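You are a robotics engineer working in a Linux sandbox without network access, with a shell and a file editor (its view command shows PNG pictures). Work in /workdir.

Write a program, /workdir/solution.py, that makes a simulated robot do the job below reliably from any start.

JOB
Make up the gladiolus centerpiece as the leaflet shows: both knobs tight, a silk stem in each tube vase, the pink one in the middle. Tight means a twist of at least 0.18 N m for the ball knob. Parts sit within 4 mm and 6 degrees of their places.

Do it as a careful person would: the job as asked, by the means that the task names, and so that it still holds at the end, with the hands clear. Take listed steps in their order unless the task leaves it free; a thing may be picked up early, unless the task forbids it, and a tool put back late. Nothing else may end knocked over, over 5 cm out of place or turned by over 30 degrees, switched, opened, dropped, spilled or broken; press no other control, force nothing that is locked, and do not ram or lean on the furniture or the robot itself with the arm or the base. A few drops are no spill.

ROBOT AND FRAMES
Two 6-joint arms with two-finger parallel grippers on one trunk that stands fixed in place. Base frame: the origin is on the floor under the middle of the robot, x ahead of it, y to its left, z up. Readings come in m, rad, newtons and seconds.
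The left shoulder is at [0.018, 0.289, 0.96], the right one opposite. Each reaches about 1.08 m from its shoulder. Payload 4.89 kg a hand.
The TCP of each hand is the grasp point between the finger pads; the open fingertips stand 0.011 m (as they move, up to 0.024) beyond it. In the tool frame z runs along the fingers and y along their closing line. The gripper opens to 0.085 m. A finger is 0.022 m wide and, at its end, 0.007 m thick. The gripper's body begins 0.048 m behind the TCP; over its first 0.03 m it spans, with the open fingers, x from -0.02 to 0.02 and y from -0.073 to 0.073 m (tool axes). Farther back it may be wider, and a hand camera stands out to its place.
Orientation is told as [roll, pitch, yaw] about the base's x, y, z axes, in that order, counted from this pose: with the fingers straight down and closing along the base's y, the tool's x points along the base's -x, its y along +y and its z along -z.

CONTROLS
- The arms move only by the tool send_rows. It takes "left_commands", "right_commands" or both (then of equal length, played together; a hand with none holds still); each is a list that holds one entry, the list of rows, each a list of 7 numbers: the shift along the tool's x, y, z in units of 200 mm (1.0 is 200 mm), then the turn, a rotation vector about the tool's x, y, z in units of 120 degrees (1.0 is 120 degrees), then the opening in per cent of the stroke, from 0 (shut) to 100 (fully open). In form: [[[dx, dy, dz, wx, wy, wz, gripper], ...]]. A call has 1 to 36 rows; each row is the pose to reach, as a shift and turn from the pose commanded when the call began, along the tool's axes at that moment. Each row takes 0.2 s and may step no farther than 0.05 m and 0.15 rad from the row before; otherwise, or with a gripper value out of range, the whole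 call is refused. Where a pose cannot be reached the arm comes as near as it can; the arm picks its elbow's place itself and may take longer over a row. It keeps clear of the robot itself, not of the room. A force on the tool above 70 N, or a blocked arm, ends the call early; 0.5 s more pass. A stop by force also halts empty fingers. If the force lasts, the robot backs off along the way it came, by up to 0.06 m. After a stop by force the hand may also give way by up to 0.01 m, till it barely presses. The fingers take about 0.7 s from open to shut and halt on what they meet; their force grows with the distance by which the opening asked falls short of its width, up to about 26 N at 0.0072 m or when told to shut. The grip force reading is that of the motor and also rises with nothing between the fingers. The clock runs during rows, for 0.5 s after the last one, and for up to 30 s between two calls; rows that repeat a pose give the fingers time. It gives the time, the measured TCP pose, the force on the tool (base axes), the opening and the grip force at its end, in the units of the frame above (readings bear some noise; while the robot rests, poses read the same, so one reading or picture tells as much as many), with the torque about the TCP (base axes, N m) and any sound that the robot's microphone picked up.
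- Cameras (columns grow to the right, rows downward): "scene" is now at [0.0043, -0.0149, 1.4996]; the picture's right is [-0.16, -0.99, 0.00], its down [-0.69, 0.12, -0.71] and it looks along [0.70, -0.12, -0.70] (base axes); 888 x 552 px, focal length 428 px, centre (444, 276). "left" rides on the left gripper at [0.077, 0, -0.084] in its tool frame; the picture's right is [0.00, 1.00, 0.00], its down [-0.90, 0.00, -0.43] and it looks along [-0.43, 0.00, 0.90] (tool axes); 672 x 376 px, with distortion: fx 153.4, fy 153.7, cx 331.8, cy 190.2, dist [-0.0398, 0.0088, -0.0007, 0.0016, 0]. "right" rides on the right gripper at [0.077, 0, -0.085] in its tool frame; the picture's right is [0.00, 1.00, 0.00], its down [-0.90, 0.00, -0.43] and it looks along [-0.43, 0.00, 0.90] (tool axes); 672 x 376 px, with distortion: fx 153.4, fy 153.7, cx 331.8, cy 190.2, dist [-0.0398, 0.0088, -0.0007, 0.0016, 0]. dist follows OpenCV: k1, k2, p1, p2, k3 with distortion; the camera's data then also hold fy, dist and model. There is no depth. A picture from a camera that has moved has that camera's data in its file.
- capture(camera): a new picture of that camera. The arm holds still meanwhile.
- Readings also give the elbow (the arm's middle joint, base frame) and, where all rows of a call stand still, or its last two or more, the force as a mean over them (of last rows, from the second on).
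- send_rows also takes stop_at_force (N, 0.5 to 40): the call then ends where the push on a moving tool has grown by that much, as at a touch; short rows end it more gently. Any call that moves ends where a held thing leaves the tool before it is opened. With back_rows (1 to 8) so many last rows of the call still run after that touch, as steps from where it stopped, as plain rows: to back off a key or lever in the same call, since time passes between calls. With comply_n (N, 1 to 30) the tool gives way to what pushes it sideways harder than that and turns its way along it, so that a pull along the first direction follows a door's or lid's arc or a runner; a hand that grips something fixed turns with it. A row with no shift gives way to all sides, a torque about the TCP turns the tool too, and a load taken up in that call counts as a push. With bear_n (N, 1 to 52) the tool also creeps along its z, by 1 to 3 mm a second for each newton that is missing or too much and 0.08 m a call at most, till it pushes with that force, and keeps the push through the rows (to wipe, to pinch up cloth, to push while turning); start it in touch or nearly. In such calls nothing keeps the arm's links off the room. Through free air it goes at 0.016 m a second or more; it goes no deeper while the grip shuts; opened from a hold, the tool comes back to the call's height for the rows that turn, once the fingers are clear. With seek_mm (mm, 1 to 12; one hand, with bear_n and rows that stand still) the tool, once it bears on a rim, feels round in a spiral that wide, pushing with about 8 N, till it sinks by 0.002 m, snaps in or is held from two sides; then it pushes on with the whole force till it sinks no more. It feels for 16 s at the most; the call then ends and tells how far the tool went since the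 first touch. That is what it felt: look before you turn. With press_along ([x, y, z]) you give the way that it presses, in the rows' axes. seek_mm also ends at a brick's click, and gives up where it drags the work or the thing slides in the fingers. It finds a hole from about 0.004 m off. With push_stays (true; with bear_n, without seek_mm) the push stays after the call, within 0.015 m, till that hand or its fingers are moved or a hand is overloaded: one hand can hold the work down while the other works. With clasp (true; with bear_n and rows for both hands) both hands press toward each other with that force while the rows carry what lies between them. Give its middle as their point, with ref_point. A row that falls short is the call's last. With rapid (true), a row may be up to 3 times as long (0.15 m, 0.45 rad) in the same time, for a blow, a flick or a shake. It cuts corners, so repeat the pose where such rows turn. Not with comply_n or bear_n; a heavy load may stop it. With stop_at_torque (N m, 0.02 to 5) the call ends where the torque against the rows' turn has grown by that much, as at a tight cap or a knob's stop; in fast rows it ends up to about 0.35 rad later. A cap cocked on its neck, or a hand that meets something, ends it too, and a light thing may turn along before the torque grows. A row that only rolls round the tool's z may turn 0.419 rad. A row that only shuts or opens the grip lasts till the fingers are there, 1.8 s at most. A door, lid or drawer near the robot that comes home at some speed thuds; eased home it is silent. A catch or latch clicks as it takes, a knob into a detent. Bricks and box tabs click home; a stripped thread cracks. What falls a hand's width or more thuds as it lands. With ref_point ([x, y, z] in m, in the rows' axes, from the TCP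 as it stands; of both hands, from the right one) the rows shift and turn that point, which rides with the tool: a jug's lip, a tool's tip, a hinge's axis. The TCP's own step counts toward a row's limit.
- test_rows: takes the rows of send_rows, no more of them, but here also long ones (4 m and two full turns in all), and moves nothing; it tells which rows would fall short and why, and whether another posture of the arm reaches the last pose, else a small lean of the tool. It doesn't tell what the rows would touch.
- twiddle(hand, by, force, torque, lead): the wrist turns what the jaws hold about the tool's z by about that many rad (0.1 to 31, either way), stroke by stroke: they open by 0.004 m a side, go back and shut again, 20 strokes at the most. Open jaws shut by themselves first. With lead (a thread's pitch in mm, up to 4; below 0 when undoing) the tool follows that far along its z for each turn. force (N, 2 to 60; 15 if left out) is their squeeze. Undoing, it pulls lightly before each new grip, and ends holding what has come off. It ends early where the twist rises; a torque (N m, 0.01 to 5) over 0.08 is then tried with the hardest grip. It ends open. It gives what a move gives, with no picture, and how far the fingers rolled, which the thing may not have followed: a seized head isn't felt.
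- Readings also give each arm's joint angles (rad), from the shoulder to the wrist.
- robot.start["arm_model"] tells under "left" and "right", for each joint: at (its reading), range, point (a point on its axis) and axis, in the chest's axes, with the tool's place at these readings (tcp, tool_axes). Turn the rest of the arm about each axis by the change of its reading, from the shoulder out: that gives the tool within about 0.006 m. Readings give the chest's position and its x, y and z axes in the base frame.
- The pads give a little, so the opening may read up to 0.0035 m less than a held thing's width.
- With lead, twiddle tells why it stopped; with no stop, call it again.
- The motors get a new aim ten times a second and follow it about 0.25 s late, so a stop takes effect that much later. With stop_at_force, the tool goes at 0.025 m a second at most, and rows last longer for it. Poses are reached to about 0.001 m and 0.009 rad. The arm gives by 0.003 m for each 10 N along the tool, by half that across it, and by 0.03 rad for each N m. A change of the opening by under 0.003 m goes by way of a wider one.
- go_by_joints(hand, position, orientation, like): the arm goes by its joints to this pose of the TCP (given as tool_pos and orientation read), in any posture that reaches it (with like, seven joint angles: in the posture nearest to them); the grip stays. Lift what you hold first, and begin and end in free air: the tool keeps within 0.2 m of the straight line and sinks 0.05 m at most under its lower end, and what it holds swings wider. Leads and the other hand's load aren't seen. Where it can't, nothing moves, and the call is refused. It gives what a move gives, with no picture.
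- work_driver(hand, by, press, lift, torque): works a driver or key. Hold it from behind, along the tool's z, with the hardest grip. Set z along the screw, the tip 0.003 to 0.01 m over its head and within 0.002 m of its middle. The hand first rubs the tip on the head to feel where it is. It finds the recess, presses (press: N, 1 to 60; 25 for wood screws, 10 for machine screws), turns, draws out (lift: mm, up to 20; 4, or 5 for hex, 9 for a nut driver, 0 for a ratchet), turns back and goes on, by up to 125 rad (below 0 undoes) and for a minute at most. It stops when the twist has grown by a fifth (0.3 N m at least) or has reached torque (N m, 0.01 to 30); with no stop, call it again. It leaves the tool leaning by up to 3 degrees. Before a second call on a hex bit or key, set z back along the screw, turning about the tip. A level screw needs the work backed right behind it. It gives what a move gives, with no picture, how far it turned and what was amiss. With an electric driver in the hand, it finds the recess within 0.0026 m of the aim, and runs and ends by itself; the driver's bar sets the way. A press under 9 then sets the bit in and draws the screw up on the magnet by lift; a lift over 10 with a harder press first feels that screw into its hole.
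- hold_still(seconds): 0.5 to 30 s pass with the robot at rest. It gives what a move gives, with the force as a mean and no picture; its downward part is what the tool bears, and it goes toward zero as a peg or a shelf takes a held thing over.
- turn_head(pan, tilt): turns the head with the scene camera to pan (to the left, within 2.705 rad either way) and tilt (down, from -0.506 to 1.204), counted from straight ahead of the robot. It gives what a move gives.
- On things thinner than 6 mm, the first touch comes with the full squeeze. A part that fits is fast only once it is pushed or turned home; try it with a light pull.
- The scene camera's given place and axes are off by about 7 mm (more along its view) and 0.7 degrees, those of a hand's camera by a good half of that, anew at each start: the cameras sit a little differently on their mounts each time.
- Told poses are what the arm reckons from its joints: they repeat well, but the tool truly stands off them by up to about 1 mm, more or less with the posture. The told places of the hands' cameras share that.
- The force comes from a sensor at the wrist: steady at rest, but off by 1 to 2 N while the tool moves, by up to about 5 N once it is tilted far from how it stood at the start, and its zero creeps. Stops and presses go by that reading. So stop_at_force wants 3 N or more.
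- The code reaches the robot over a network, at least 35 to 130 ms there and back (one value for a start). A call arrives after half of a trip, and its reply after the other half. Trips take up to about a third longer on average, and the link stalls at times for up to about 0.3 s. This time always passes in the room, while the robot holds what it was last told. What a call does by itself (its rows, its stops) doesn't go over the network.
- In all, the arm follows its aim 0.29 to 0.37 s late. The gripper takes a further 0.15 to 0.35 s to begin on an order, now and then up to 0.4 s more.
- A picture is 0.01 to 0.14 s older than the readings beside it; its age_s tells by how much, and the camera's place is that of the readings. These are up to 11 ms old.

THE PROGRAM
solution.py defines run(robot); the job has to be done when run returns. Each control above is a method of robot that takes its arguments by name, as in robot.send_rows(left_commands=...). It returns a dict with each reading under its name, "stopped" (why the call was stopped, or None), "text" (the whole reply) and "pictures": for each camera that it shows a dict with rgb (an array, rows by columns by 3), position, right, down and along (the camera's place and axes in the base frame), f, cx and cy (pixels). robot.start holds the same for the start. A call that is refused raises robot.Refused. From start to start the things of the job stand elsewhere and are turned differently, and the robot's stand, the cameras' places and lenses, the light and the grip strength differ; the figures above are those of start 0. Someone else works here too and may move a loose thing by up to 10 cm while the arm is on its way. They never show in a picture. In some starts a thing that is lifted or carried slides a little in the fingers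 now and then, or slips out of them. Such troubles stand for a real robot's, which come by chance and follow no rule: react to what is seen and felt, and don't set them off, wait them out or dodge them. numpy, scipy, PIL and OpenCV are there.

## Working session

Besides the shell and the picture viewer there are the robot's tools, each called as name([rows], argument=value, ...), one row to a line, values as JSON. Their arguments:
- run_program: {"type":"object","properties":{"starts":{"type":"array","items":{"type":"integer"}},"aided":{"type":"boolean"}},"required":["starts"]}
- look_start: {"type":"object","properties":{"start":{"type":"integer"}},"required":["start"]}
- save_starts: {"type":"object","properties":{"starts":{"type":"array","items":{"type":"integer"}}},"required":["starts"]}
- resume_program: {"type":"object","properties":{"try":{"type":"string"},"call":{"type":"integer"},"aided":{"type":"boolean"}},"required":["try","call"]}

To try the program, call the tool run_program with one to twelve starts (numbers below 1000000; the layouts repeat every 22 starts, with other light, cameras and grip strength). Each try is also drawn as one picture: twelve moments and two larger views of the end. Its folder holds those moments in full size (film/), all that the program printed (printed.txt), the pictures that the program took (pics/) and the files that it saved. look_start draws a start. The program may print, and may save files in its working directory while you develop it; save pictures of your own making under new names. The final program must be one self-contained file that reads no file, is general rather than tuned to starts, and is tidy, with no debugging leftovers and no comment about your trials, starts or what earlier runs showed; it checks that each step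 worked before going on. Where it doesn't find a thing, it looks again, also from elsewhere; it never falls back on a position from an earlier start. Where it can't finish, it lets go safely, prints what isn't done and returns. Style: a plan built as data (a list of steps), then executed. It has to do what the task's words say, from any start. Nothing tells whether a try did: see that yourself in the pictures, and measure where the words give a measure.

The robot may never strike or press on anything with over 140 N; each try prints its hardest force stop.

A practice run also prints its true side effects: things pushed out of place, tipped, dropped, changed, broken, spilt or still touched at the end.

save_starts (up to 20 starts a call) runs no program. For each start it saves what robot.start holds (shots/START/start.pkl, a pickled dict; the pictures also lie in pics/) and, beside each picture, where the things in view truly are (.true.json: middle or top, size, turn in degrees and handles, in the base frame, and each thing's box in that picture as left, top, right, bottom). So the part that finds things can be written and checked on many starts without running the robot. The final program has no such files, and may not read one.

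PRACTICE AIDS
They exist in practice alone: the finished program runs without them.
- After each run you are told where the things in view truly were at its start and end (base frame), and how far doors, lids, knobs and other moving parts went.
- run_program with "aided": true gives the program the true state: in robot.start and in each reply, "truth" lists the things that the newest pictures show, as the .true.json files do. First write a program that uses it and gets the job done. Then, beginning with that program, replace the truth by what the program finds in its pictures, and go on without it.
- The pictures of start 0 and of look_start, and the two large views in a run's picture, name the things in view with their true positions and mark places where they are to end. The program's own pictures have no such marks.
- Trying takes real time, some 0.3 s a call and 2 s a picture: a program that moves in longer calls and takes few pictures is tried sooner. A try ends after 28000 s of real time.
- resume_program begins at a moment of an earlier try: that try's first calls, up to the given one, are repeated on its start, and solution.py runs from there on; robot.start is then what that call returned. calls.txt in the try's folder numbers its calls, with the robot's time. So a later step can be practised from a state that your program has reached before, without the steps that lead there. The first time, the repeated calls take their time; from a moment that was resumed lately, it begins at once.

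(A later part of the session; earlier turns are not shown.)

```bash
cd /workdir && wc -l src/*.py && cat mk.sh
```

```text
  119 src/a_head.py
   52 src/b_view.py
  195 src/c_fit.py
   33 src/d_hand.py
  148 src/e_arm.py
  144 src/f_kinds.py
   60 src/g_find.py
  138 src/h_bench.py
  244 src/i_plan.py
  413 src/j_job.py
   52 src/z_dev.py
 1598 total
#!/bin/bash
# ./mk.sh -> dev build with hooks; ./mk.sh final -> clean build
cd /workdir
if [ "$1" = final ]; then cat src/[a-y]_*.py > solution.py; else cat src/[a-y]_*.py src/z_dev.py $1 > solution.py; fi
python3 -m py_compile solution.py && wc -l solution.py
```

```bash
cd /workdir && cat src/a_head.py src/b_view.py src/c_fit.py src/d_hand.py
```

```text
"""Assembles the gladiolus centerpiece: rail, two knobs, three tube vases, three stems."""
import itertools
from dataclasses import dataclass, field
from functools import cached_property

import cv2
import numpy as np
from scipy import ndimage
from scipy.spatial.transform import Rotation

# The bench and the parts, in metres.
TABLE = 0.74
BOARD_LENGTH = 0.27
BASE_WIDTH, BASE_TOP, SOCKET_DEPTH = 0.085, 0.026, 0.014
RAIL_WIDTH, RAIL_THICKNESS = 0.046, 0.012
HOLDER_LENGTH, HOLDER_WIDTH, HOLDER_TOP, HOLDER_FLOOR = 0.19, 0.06, 0.026, 0.006
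HOLES, HOLDER_HOLES, HOLE_RADIUS = (-0.07, 0.0, 0.07), (-0.065, 0.0, 0.065), 0.013
POSTS, POST_RADIUS, COLLAR_RADIUS, STUD_RADIUS = (-0.118, 0.118), 0.005, 0.008, 0.003
COLLAR_TOP, STUD_TOP = 0.108, 0.128
RAIL_TOP = COLLAR_TOP + RAIL_THICKNESS
KNOB_RADIUS, KNOB_CENTRE = 0.013, 0.020
TUBE_RADIUS, TUBE_LENGTH = 0.0125, 0.145
STEM_RADIUS, STEM_LENGTH, STALK_LENGTH, BLOOM_RADIUS, STEM_REST = 0.0039, 0.358, 0.158, 0.034, 0.037
SHEET_WIDTH, SHEET_LEAN, SHEET_TOP = 0.42, 0.134, 0.265

X, Y, Z = np.eye(3)
TOOL_DOWN = np.diag([-1.0, 1.0, -1.0])


class Failed(Exception):
    """A step did not work out."""


# ---------------------------------------------------------------- poses (4 x 4 matrices)

def pose(position=(0, 0, 0), axes=np.eye(3)):
    matrix = np.eye(4)
    matrix[:3, :3], matrix[:3, 3] = axes, position
    return matrix


def turn(vector):
    return Rotation.from_rotvec(np.asarray(vector, float)).as_matrix()


def turn_vector(axes):
    return Rotation.from_matrix(axes[:3, :3]).as_rotvec()


def flat(x, y, yaw=0.0, z=TABLE):
    return pose((x, y, z), turn(Z * yaw))


def nudge(six):
    """The pose for a shift and a rotation vector."""
    return pose(six[:3], turn(six[3:]))


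def shifted(frame, shift):
    return pose(frame[:3, 3] + shift, frame[:3, :3])


def inverse(frame):
    return pose(-frame[:3, :3].T @ frame[:3, 3], frame[:3, :3].T)


def tidy(frame):
    """The pose freed of rounding errors."""
    return pose(frame[:3, 3], Rotation.from_matrix(frame[:3, :3]).as_matrix())


def apply(frame, points):
    return np.asarray(points, float) @ frame[:3, :3].T + frame[:3, 3]


def carried(frames, points):
    """The points as they lie in each of many poses."""
    return points @ np.swapaxes(frames[..., :3, :3], -1, -2) + frames[..., None, :3, 3]


def spun(angle):
    return pose(axes=turn(Z * angle))


def displacement(first, second):
    """How far two poses are apart, a turn counting as at a lever of 0.13 m."""
    return norm((first - second)[:3, 3]) + 0.13 * norm(turn_vector(inverse(first) @ second))


def yaw_of(frame):
    return bearing(frame[:3, 0])


def heading(angle):
    return np.stack([np.cos(angle), np.sin(angle), np.zeros_like(angle)], -1)


def bearing(vector):
    return np.arctan2(vector[..., 1], vector[..., 0])


def wrap(angle):
    return (angle + np.pi) % (2 * np.pi) - np.pi


def norm(vectors):
    return np.linalg.norm(vectors, axis=-1)


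def unit(vectors):
    return vectors / np.maximum(norm(vectors), 1e-12)[..., None]


def along(origin, axis):
    """A pose at origin whose z is the given axis, turned as little as can be."""
    side = np.cross(Z, axis)
    return pose(origin, turn(unit(side) * np.arctan2(norm(side), axis[2])))


# ---------------------------------------------------------------- pictures

class View:
    """A picture with its camera. All views of one camera share `mount`, the error of its told place."""

    def __init__(self, picture, mount):
        self.rgb = cv2.GaussianBlur(picture['rgb'].astype(np.float32), (0, 0), 0.6)
        axes = np.array([picture['right'], picture['down'], picture['along']], float).T
        self.told = pose(picture['position'], Rotation.from_matrix(axes).as_matrix())
        self.focal = np.array([picture['f'], picture.get('fy', picture['f'])])
        self.centre = np.array([picture['cx'], picture['cy']])
        self.lens = np.array(picture.get('dist', np.zeros(5)), float)
        self.mount = mount
        self.free = np.ones(self.rgb.shape[:2], np.float32)
        self.tool = None

    @property
    def frame(self):
        return self.told @ nudge(self.mount)

    @property
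    def eye(self):
        return self.frame[:3, 3]

    def project(self, points):
        local = apply(inverse(self.frame), points)
        x, y = np.moveaxis(local[..., :2] / np.maximum(local[..., 2:], 1e-3), -1, 0)
        k1, k2, p1, p2, k3 = self.lens
        r = x * x + y * y
        gain = 1 + r * (k1 + r * (k2 + r * k3))
        bent = np.stack([x * gain + 2 * p1 * x * y + p2 * (r + 2 * x * x),
                         y * gain + 2 * p2 * x * y + p1 * (r + 2 * y * y)], -1)
        return np.clip(bent * self.focal + self.centre, -3000, 3000)

    def sample(self, pixels, image=None):
        """The image's values at an array of pixels of any shape."""
        image = self.rgb if image is None else image
        spots = np.asarray(pixels, np.float32).reshape(-1, 2)
        padded = np.pad(spots, ((0, 1024 - len(spots) % 1024), (0, 0))).reshape(-1, 1024, 2)
        values = cv2.remap(image, padded, None, cv2.INTER_LINEAR).reshape((-1,) + image.shape[2:])
        return values[:len(spots)].reshape(np.shape(pixels)[:-1] + image.shape[2:])

    def shows(self, pixels):
        return self.sample(pixels, self.free) > 0.99

    def hide(self, points, margin=2):
        """Marks the hull of these points as hidden."""
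        hull = cv2.convexHull(np.round(self.project(points)).astype(np.int32))
        cv2.fillConvexPoly(self.free, hull, 0)
        cv2.polylines(self.free, [hull], True, 0, 2 * margin + 1)


# ---------------------------------------------------------------- outlines of the parts
# An outline lists edge points in the part's frame: point (3), tangent (3), outward direction (3), sort of edge.

RIM, WOOD, BRASS, GLASS, LEAF = range(5)


def edges(points, tangent, outward, sort):
    return np.column_stack(np.broadcast_arrays(points, tangent, outward) + (np.full(len(points), sort),))


def ring(x, z, radius, count, sort=RIM):
    spokes = heading(np.arange(count) * 2 * np.pi / count)
    return edges((x, 0, z) + radius * spokes, np.cross(Z, spokes), spokes, sort)


def board(length, width, top, holes):
    lengthwise = np.linspace(-0.48, 0.48, 40)[:, None] * length * X
    crosswise = np.linspace(-0.42, 0.42, 10)[:, None] * width * Y
    return np.vstack([edges(lengthwise + (0, s * width / 2, top), X, s * Y, WOOD) for s in (-1, 1)]
                     + [edges(crosswise + (s * length / 2, 0, top), Y, s * X, WOOD) for s in (-1, 1)]
                     + [ring(x, top, HOLE_RADIUS, 28) for x in holes])


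def cylinder(eye, x, low, high, radius, count, sort):
    """The two sides of a cylinder along z as they show from eye."""
    toward = (eye - (x, 0, 0)) * (1, 1, 0)
    if norm(toward) < 1.3 * radius:
        return np.zeros((0, 10))
    axis = (x, 0, 0) + np.linspace(low, high, count)[:, None] * Z
    spokes = heading(bearing(toward) + np.arccos(radius / norm(toward)) * np.array([-1, 1]))
    return np.vstack([edges(axis + radius * spoke, Z, spoke, sort) for spoke in spokes])


def base_outline(eye):
    posts = [cylinder(eye, x, BASE_TOP + 0.012, COLLAR_TOP - 0.014, POST_RADIUS, 12, BRASS) for x in POSTS]
    return np.vstack([board(BOARD_LENGTH, BASE_WIDTH, BASE_TOP, HOLES)] + posts)


def rail_outline(eye):
    return np.vstack([board(BOARD_LENGTH, RAIL_WIDTH, RAIL_THICKNESS, HOLES)]
                     + [ring(x, RAIL_THICKNESS, 0.0034, 12) for x in POSTS])


def stand_outline(eye):
    top = board(BOARD_LENGTH, RAIL_WIDTH, RAIL_TOP, HOLES)
    return np.vstack([top, base_outline(eye)[::2]])


def holder_outline(eye):
    return board(HOLDER_LENGTH, HOLDER_WIDTH, HOLDER_TOP, HOLDER_HOLES)


def knob_outline(eye):
    centre = KNOB_CENTRE * Z
    share = KNOB_RADIUS / norm(eye - centre)
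    circle = ring(0, KNOB_RADIUS * share, KNOB_RADIUS * np.sqrt(1 - share ** 2), 36)
    points, tangent, outward = (circle[:, k:k + 3] @ along(centre, unit(eye - centre))[:3, :3].T for k in (0, 3, 6))
    before_neck = norm(np.cross(0.004 * Z - eye, unit(centre + points - eye))) < 0.01
    return edges(centre + points, tangent, outward, BRASS)[~before_neck]


def tube_outline(eye):
    foot, mouth = (ring(0, z, TUBE_RADIUS, 48, GLASS) for z in (0, TUBE_LENGTH))
    foot_near, mouth_near = (((eye - rim[:, :3]) * rim[:, 6:9]).sum(1) > 0 for rim in (foot, mouth))
    sides = cylinder(eye, 0, 0.004, TUBE_LENGTH - 0.004, TUBE_RADIUS, 24, GLASS)
    return np.vstack([sides, foot[foot_near], mouth[~mouth_near] if eye[2] > TUBE_LENGTH + 0.03 else mouth[:0]])


def stem_outline(eye):
    across = heading(bearing(eye) + np.pi / 2)
    foot = edges(STEM_RADIUS * np.linspace(-0.3, 0.3, 8)[:, None] * across, across, -Z, LEAF)
    return np.vstack([cylinder(eye, 0, 0.008, STALK_LENGTH - 0.01, STEM_RADIUS, 30, LEAF), foot])


def sheet_points(across, up):
    """Points on a leaflet's leaning sheet, given in shares of its width and height."""
    across, up = np.broadcast_arrays(across, up)
    return np.column_stack([SHEET_LEAN * up.ravel(), SHEET_WIDTH * across.ravel(), SHEET_TOP * up.ravel()])


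def leaflet_outline(eye):
    sides = [edges(sheet_points(s / 2, np.linspace(0.05, 0.9, 20)), (SHEET_LEAN, 0, SHEET_TOP), s * Y, WOOD) for s in (-1, 1)]
    return np.vstack(sides + [edges(sheet_points(np.linspace(-0.48, 0.48, 40), 0), Y, -X, WOOD)])


# ---------------------------------------------------------------- fitting outlines to pictures

def edge_strength(colours, sorts):
    """How much each step of the inside-to-outside colour profiles looks like its sort of edge."""
    red, green, blue = np.moveaxis(colours + 4, -1, 0)
    light = (red + green + blue) / 3
    level = light.max(axis=1, keepdims=True)
    brighter = np.gradient(light, axis=1) / level
    yellower = np.gradient((red - blue) / (red + blue), axis=1)
    redder = np.gradient(red, axis=1) / red.max(axis=1, keepdims=True)
    less_green = np.gradient((red - green) / (red + green), axis=1)
    change = np.sqrt((np.gradient(colours, axis=1) ** 2).mean(-1)) / level
    strengths = [brighter, np.hypot(change, 1.5 * yellower), np.hypot(change, yellower), redder, 2 * less_green]
    return np.choose(sorts[:, None].astype(int), strengths)


class Match:
    """The edges of one picture that lie within `reach` pixels of a part's outline."""

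    def __init__(self, view, frame, kind, others, reach):
        eye = apply(inverse(frame), view.eye)
        model = kind.outline(eye)
        points = model[:, :3]
        pixels, ahead, out = view.project(apply(frame, [points, points + 1e-4 * model[:, 3:6], points + 1e-4 * model[:, 6:9]]))
        normals = unit((ahead - pixels)[:, ::-1] * (1, -1))
        normals *= np.sign(((out - pixels) * normals).sum(1))[:, None]
        steps = np.arange(-reach - 1, reach + 1.01, 0.5)
        lines = pixels[:, None] + steps[:, None] * normals[:, None]
        hidden = kind.body.hides(eye, points, own=True) | others.hides(view.eye, apply(frame, points))
        shown = view.shows(lines).all(1) & ~hidden
        self.view, self.looked_for = view, int(shown.sum())
        strength = edge_strength(view.sample(lines), model[:, 9])
        inner = strength[:, 1:-1]
        peaks = (inner > strength[:, :-2]) & (inner >= strength[:, 2:])
        liking = np.sqrt(np.maximum(inner, 0)) * np.exp(-0.5 * (steps[1:-1] / reach) ** 2)
        best = np.argmax(liking * peaks, 1)
        rows = np.arange(len(best))
        before, peak, after = (strength[rows, best + k] for k in range(3))
        offsets = steps[best + 1] + 0.25 * (before - after) / np.minimum(before - 2 * peak + after, -1e-9)
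        found = shown & peaks[rows, best] & (peak > 0.012)
        self.points, self.normals = points[found], normals[found]
        self.pixels = pixels[found] + offsets[found, None] * self.normals
        self.weights = np.minimum(peak[found] / 0.04, 1.0)

    def misses(self, frame):
        return ((self.view.project(apply(frame, self.points)) - self.pixels) * self.normals).sum(1)


@dataclass(eq=False)
class Fit:
    """A part's pose as fitted to some pictures. `freedom` maps pose coordinates to how far they may be off."""
    kind: 'Kind'
    frame: np.ndarray
    views: list
    freedom: dict
    others: 'Solids'
    matches: list = field(default_factory=list)

    def misses(self):
        return np.concatenate([match.misses(self.frame) for match in self.matches])

    @property
    def looked_for(self):
        return sum(match.looked_for for match in self.matches)

    @property
    def agreement(self):
        """The share of the outline in sight that lies on a clear edge."""
        trust = np.concatenate([match.weights for match in self.matches])
        return np.sqrt(trust[abs(self.misses()) < 0.8]).sum() / (self.looked_for + 4)


def adjust(fits, reaches=(5, 4, 3, 2, 1.5), mounts=()):
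    """Moves the fits' poses, and the given (mount, spread) pairs, till the outlines lie on the edges."""
    spreads = np.array([s for f in fits for s in f.freedom.values()] + [s for _, six in mounts for s in six])
    starts = [f.frame for f in fits]
    values = np.concatenate([np.zeros(len(spreads) - 6 * len(mounts))] + [mount for mount, _ in mounts])

    def place(vector):
        rest = iter(vector)
        for fit, start in zip(fits, starts):
            six = np.zeros(6)
            six[list(fit.freedom)] = [next(rest) for _ in fit.freedom]
            fit.frame = start @ nudge(six)
        for mount, _ in mounts:
            mount[:] = [next(rest) for _ in mount]

    def misses(vector):
        place(vector)
        return np.concatenate([f.misses() for f in fits])

    for reach in reaches:
        for fit in fits:
            fit.matches = [Match(view, fit.frame, fit.kind, fit.others, reach) for view in fit.views]
        trust = np.concatenate([m.weights for f in fits for m in f.matches])
        here = misses(values)
        slopes = np.column_stack([(misses(values + 1e-5 * step) - here) / 1e-5 for step in np.eye(len(values))])
        change = np.zeros(len(values))
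        for scale in np.geomspace(reach, max(0.35, 0.15 * reach), 6):
            weighted = slopes.T * trust / (1 + ((here + slopes @ change) / scale) ** 2) ** 2
            change = -np.linalg.solve(weighted @ slopes + np.diag(spreads ** -2.0), weighted @ here + values / spreads ** 2)
        values = values + change
        place(values)
    return fits[0]


HAND_MOUNT = (0.004,) * 3 + (0.007,) * 3
HEAD_MOUNT = (0.007,) * 3 + (0.012,) * 3


# ---------------------------------------------------------------- the hand's shape (tool frame)

def fingertip(width):
    """How far the fingertips stand beyond the TCP at this opening."""
    return 0.024 - 0.94 * (0.0568 - np.sqrt(0.057 ** 2 - (width / 2 - 0.005) ** 2))


def corners(xs, ys, zs):
    return np.array(list(itertools.product(xs, ys, zs)))


def hand_hulls(width):
    """Convex pieces that cover what the hand's own camera sees of it."""
    half, tip = width / 2, fingertip(width)
    hulls = [corners((-0.02, 0.02), (-0.04, 0.04), (-0.048, -0.07))]
    for side in (-1, 1):
        joint = corners((-0.018, 0.018), side * (half + np.array([-0.001, 0.03])), (tip - 0.04, tip - 0.056))
        hulls.append(corners((-0.011, 0.011), side * (half + np.array([0, 0.012])), (tip, tip - 0.045)))
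        hulls.append(np.vstack([joint, corners((-0.02, 0.02), (side * 0.006, side * 0.073), (-0.075,))]))
    return hulls


def hand_balls(width):
    """Rows of centre and radius of balls that cover the hand."""
    half, tip = width / 2, fingertip(width)
    finger = [(x, half + 0.006, tip - back, 0.006) for x in (-0.005, 0.005) for back in (0.006, 0.018, 0.032)]
    linkage = [(0, half + 0.015, tip - 0.052, 0.016), (0, 0.05, -0.072, 0.022), (0, 0.019, -0.068, 0.023)]
    side = np.array(finger + linkage)
    middle = [(0, 0, z, 0.045) for z in (-0.115, -0.16, -0.21)]
    fittings = [(0.083, 0, -0.1, 0.026), (0.05, 0, -0.11, 0.02), (-0.038, 0, -0.104, 0.028)]
    return np.vstack([side, side * (1, -1, 1, 1), middle, fittings])
```

```bash
cd /workdir && cat src/e_arm.py src/f_kinds.py
```

```text
# ---------------------------------------------------------------- arms

UPPER_ARM, FOREARM, WRIST_OFFSET, WRIST_LINK, TOOL_LENGTH, LINK_RADIUS = 0.425, 0.392, 0.134, 0.1, 0.242, 0.06
STROKE = 0.085


def tool_axes(yaw=0.0, pitch=0.0, roll=0.0):
    """Fingers down and turned by yaw; then swung away from the camera's side by pitch and sideways by roll."""
    return Rotation.from_euler('ZYX', [yaw, -pitch, roll]).as_matrix() @ TOOL_DOWN


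def blend(start, end, count):
    """Evenly spaced poses on the shortest way from start (left out) to end."""
    shares = np.arange(1, count + 1)[:, None] / count
    frames = np.tile(start, (count, 1, 1))
    frames[:, :3, 3] += shares * (end - start)[:3, 3]
    frames[:, :3, :3] = start[:3, :3] @ turn(shares * turn_vector(inverse(start) @ end))
    return frames


def trace(waypoints, pace=0.04, swing=0.13):
    """The poses, one to a row, that lead from the first waypoint through the others."""
    legs = []
    for start, end in zip(waypoints, waypoints[1:]):
        size = max(norm((end - start)[:3, 3]) / pace, norm(turn_vector(inverse(start) @ end)) / swing)
        legs.append(blend(start, end, int(size) + 1))
    return np.concatenate(legs)


class Link:
    """The line to the robot, with its newest readings."""

    def __init__(self, robot):
        self.robot, self.readings = robot, dict(robot.start)

    def call(self, control, **arguments):
        try:
            reply = getattr(self.robot, control)(**arguments)
        except self.robot.Refused as refusal:
            raise Failed(f'{control} was refused: {refusal}') from refusal
        self.readings.update(reply)
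        return reply

    def view(self, camera, mount):
        return View(self.call('capture', camera=camera)['pictures'][camera], mount)


class Arm:
    """One arm with its hand and its camera."""

    def __init__(self, link, side):
        self.link, self.side = link, side
        self.inward = 1 if side == 'right' else -1
        start = link.robot.start
        self.root = np.add(start['arm_model'][side]['point'][0], start['chest position'])
        self.mount = np.zeros(6)
        self.camera = inverse(self.frame) @ View(start['pictures'][side], self.mount).told
        self.opening = STROKE
        self.aim = self.frame
        self.home = pose((0.45, -0.63 * self.inward, 1.15), tool_axes())
        self.load = None

    def read(self, name):
        return self.link.readings[f'{self.side}_{name}']

    @property
    def frame(self):
        return pose(self.read('tool_pos'), Rotation.from_euler('xyz', self.read('orientation')).as_matrix() @ TOOL_DOWN)

    @property
    def width(self):
        return self.read('grip_width')

    @property
    def force(self):
        return np.array(self.read('force'))

    @property
    def balls(self):
        """Balls that cover the hand and its load, in the tool frame."""
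        if self.load is None:
            return hand_balls(self.opening)
        balls = self.load.kind.body.balls
        return np.vstack([hand_balls(self.width), np.column_stack([apply(self.load.local, balls[:, :3]), balls[:, 3]])])

    def posture(self, frames):
        """For tool poses: how far they are inside the arm's range (m), the last joint, and elbow and wrist points."""
        tool_x, tool_z = frames[..., :3, 0], frames[..., :3, 2]
        wrist = frames[..., :3, 3] - TOOL_LENGTH * tool_z - self.root
        aside = np.arcsin(WRIST_OFFSET / np.maximum(norm(wrist[..., :2]), WRIST_OFFSET))
        azimuth = np.arctan2(wrist[..., 1], wrist[..., 0]) - self.inward * aside
        forward = np.stack([np.cos(azimuth), np.sin(azimuth), 0 * azimuth], -1)
        leftward = np.cross(Z, forward)
        link = np.cross(tool_z, leftward)
        squareness, link = norm(link), unit(link)
        knuckle = wrist - WRIST_LINK * link
        ahead, above = (knuckle * forward).sum(-1), knuckle[..., 2]
        span = np.hypot(ahead, above)
        lift = np.arccos(np.clip((span ** 2 + UPPER_ARM ** 2 - FOREARM ** 2) / (2 * span * UPPER_ARM), -1, 1))
        lift = (lift + np.arctan2(above, ahead))[..., None]
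        elbow = UPPER_ARM * (np.cos(lift) * forward + np.sin(lift) * Z)
        roll = np.arctan2((np.cross(tool_x, link) * tool_z).sum(-1), -(tool_x * link).sum(-1))
        slack = np.minimum.reduce([UPPER_ARM + FOREARM - 0.008 - span, span - 0.25, 0.2 * (2.95 - abs(roll)),
                                   0.2 * (squareness - 0.35), 0.2 * ((link * forward).sum(-1) + 0.2)])
        forearm_end = knuckle - self.inward * WRIST_OFFSET * leftward
        return slack, roll, np.stack([(elbow + 2 * forearm_end) / 3, forearm_end, knuckle, wrist], -2) + self.root

    def send(self, frames, opening=None, **options):
        """Plays the poses as rows. Tells whether a force or torque stopped them."""
        self.opening = self.opening if opening is None else opening
        grip = float(np.clip(100 * self.opening / STROKE, 0, 100))
        for first in range(0, len(frames), 36):
            steps = inverse(self.aim) @ np.array(frames[first:first + 36])
            turns = Rotation.from_matrix(steps[:, :3, :3]).as_rotvec()
            rows = np.column_stack([steps[:, :3, 3] / 0.2, turns / np.radians(120), np.full(len(steps), grip)])
            reply = self.link.call('send_rows', **{f'{self.side}_commands': [rows.tolist()]}, **options)
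            stopped = bool(reply['stopped']) or 'out of reach' in reply['text']
            self.aim = self.frame if stopped else tidy(frames[first + len(steps) - 1])
            if self.load is not None and ('left the tool' in reply['text'] or self.width < 0.003):
                name, self.load = self.load.kind.name, None
                raise Failed(f'the {name} has slipped out of the {self.side} hand')
            if stopped:
                return True
        return False

    def move(self, *waypoints, pace=0.04, swing=0.13, rest=2, **options):
        legs = [list(trace(leg, pace, swing)) for leg in zip((self.aim,) + waypoints, waypoints)]
        return self.send([frame for leg in legs for frame in leg + leg[-1:] * rest], **options)

    def settle(self, goal):
        """Goes to a nearby pose as exactly as the arm can."""
        for _ in range(4):
            self.move(goal, pace=0.01)
            if displacement(goal, self.frame) < 0.0009:
                return
            self.aim = blend(self.aim, self.frame, 3)[1]

    def grip(self, opening):
        self.send([self.aim] * 2, opening)

    def look(self):
        view = self.link.view(self.side, self.mount)
        view.tool = view.told @ inverse(self.camera)
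        for hull in hand_hulls(self.width):
            view.hide(apply(view.tool, hull), 4)
        return view


# ---------------------------------------------------------------- solids

def block(length, width, low, high, x=0.0):
    return pose((x, 0, (low + high) / 2)), (length / 2, width / 2, (high - low) / 2), 0.0


def rod(radius, low, high, x=0.0):
    return pose((x, 0, (low + high) / 2)), (radius, radius, (high - low) / 2), radius


class Solids:
    """Boxes whose upright edges may be rounded, each given as (pose, half sizes, radius)."""

    def __init__(self, pieces):
        self.pieces = list(pieces)
        self.inward = np.array([inverse(frame) for frame, _, _ in self.pieces]).reshape(-1, 4, 4)
        self.half = np.array([half for _, half, _ in self.pieces]).reshape(-1, 3)
        self.radius = np.array([radius for _, _, radius in self.pieces])

    def local(self, points):
        turned = np.asarray(points) @ self.inward[:, :3, :3].reshape(-1, 3).T
        return turned.reshape(np.shape(points)[:-1] + self.half.shape) + self.inward[:, :3, 3]

    def distance(self, points):
        """How far each point is from the nearest solid; about zero or less inside one."""
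        x, y, z = np.moveaxis(abs(self.local(points)) - self.half, -1, 0)
        beside = np.hypot(np.maximum(x + self.radius, 0), np.maximum(y + self.radius, 0)) - self.radius
        return np.hypot(np.maximum(beside, 0), np.maximum(z, 0)).min(-1, initial=1.0)

    def hides(self, eye, points, own=False):
        """Which points lie in or behind a solid; a part's own solid does not hide the points on it."""
        start, ends = self.local(eye), self.local(points)
        sight = np.where(ends == start, 1e-9, ends - start)
        near, far = np.sort([(side * self.half - start) / sight for side in (-1, 1)], 0)
        crossed = np.maximum(near.max(-1), 0) < np.minimum(far.min(-1), 1)
        on_it = (abs(ends) < self.half + 0.0015).all(-1)
        return (crossed & ~(on_it & own)).any(-1)

    @cached_property
    def balls(self):
        """Rows of centre and radius that fill the solids."""
        rows = []
        for frame, half, _ in self.pieces:
            radius = min(half)
            spans = [np.linspace(radius - h, h - radius, 1 + int(np.ceil((h - radius) / max(radius, 0.009)))) for h in half]
            rows += [(*centre, radius) for centre in apply(frame, corners(*spans))]
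        return np.array(rows)


# ---------------------------------------------------------------- what marks a part in a picture

@dataclass(frozen=True)
class Cue:
    """A way in which a spot differs from its surroundings: a mix of log red, green and blue."""
    mix: tuple
    surroundings: float
    level: float


DARK = Cue((-0.33, -0.33, -0.33), 0.07, 0.35)
PALE = Cue((-1, 0, 1), 0.25, 0.12)
WHITE = Cue((-1, 0, 1), 0.7, 0.3)
GOLDEN = Cue((0.5, 0.5, -1), 0.09, 0.35)
GREEN = Cue((-1, 1, 0), 0.11, 0.13)
STALK = Cue((-1, 1.3, -0.3), 0.03, 0.15)
PETAL = Cue((0, -1, 1), 0.25, 0.15)


def board_marks(length, width, top, holes, pale=1.0):
    hollows = [ring(x, top, 0.006, 4)[:, :3] for x in holes]
    face = corners(np.linspace(-0.45, 0.45, 14) * length, (-0.018, 0.018), (top,))
    between = corners(holes[-1] * np.array([-1.33, -0.5, 0.5, 1.33]), (-0.006, 0.006), (top,))
    beside = corners(np.linspace(-0.4, 0.4, 5) * length, np.array([-1, 1]) * (width / 2 + 0.01), (top,))
    return [(DARK, 1.0, np.vstack(hollows)), (DARK, -0.5, face), (DARK, -0.5, between),
            (PALE, 0.5 * pale, face), (PALE, -0.3 * pale, beside)]


def axis_points(*heights):
    return corners((0,), (0,), heights)


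POST_MARKS = [(GOLDEN, 0.6, corners(POSTS, (0,), (0.05, 0.085)))]
BASE_MARKS = board_marks(BOARD_LENGTH, BASE_WIDTH, BASE_TOP, HOLES) + POST_MARKS
RAIL_MARKS = board_marks(BOARD_LENGTH, RAIL_WIDTH, RAIL_THICKNESS, HOLES)
STAND_MARKS = board_marks(BOARD_LENGTH, RAIL_WIDTH, RAIL_TOP, HOLES) + POST_MARKS
HOLDER_MARKS = board_marks(HOLDER_LENGTH, HOLDER_WIDTH, HOLDER_TOP, HOLDER_HOLES, pale=0)
KNOB_MARKS = [(GOLDEN, 1.0, ring(0, KNOB_CENTRE, 0.007, 6)[:, :3]), (GOLDEN, -1.0, ring(0, KNOB_CENTRE, 0.024, 12)[:, :3])]
TUBE_MARKS = [(GREEN, 1.0, np.vstack([ring(0, z, 0.005, 3)[:, :3] for z in (0.005, 0.04, 0.07, 0.1, 0.14)])),
              (GREEN, -0.2, axis_points(-0.03, 0.18))]
STEM_MARKS = [(STALK, 1.0, axis_points(*np.linspace(0.005, 0.15, 12))), (STALK, -0.3, axis_points(-0.012, -0.02)),
              (PETAL, 0.5, corners((0,), (-0.012, 0.012), np.linspace(0.175, 0.27, 5)))]
LEAFLET_MARKS = [(WHITE, 1.0, sheet_points(np.linspace(-0.47, 0.47, 9), np.array([[0.03], [0.3]]))),
                 (WHITE, -0.5, sheet_points(np.linspace(-0.47, 0.47, 9), 0) - 0.015 * X),
                 (WHITE, -0.5, sheet_points(np.array([-0.54, 0.54]), 0.03))]


# ---------------------------------------------------------------- kinds of things

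@dataclass(eq=False)
class Rest:
    """A way to lie on the bench: the pose there, the turns that differ, and what a fit may vary."""
    frame: np.ndarray
    yaws: np.ndarray
    freedom: dict


def upright(yaws):
    return Rest(pose(), np.radians(yaws), {0: 0.02, 1: 0.02} | ({2: 0.0003, 5: 0.2} if len(yaws) > 1 else {}))


def lying(middle, height):
    frame = pose(height * Z, turn(Y * np.pi / 2)) @ pose(-middle * Z)
    return Rest(frame, np.radians(range(0, 360, 3)), {1: 0.02, 2: 0.02, 3: 0.1})


@dataclass(eq=False)
class Kind:
    name: str
    outline: object
    body: Solids
    marks: list
    rests: list
    enough: float
    sure: float = 0.55


BOARD_RESTS = [upright(range(0, 180, 3))]
BASE_BODY = [block(BOARD_LENGTH, BASE_WIDTH, 0, BASE_TOP)] + [rod(COLLAR_RADIUS, BASE_TOP, STUD_TOP, x) for x in POSTS]
SHEET = pose(sheet_points(0, 0.5)[0] + 0.01 * X, turn(Y * np.arctan2(SHEET_LEAN, SHEET_TOP)))

BASE = Kind('base', base_outline, Solids(BASE_BODY), BASE_MARKS, BOARD_RESTS, 0.45)
RAIL = Kind('rail', rail_outline, Solids([block(BOARD_LENGTH, RAIL_WIDTH, 0, RAIL_THICKNESS)]), RAIL_MARKS, BOARD_RESTS, 0.45)
STAND = Kind('stand', stand_outline, Solids(BASE_BODY + [block(BOARD_LENGTH, RAIL_WIDTH, COLLAR_TOP, RAIL_TOP)]),
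             STAND_MARKS, BOARD_RESTS, 0.4)
HOLDER = Kind('tube holder', holder_outline, Solids([block(HOLDER_LENGTH, HOLDER_WIDTH, 0, HOLDER_TOP)]),
              HOLDER_MARKS, BOARD_RESTS, 0.45)
KNOB = Kind('knob', knob_outline, Solids([rod(KNOB_RADIUS, 0, KNOB_CENTRE + KNOB_RADIUS)]), KNOB_MARKS, [upright([0])], 0.3)
TUBE = Kind('tube vase', tube_outline, Solids([rod(TUBE_RADIUS, 0, TUBE_LENGTH)]), TUBE_MARKS, [upright([0])], 0.3)
STEM = Kind('stem', stem_outline, Solids([rod(STEM_RADIUS, 0, STEM_LENGTH), rod(BLOOM_RADIUS, STALK_LENGTH, 0.295)]),
            STEM_MARKS, [lying(STALK_LENGTH, STEM_REST)], 0.35)
LEAFLET = Kind('leaflet', leaflet_outline, Solids([(SHEET, (0.012, SHEET_WIDTH / 2, 0.15), 0.0), block(0.17, SHEET_WIDTH, 0, 0.03, 0.1)]),
               LEAFLET_MARKS, [upright(range(-15, 16, 3))], 0.27)
```

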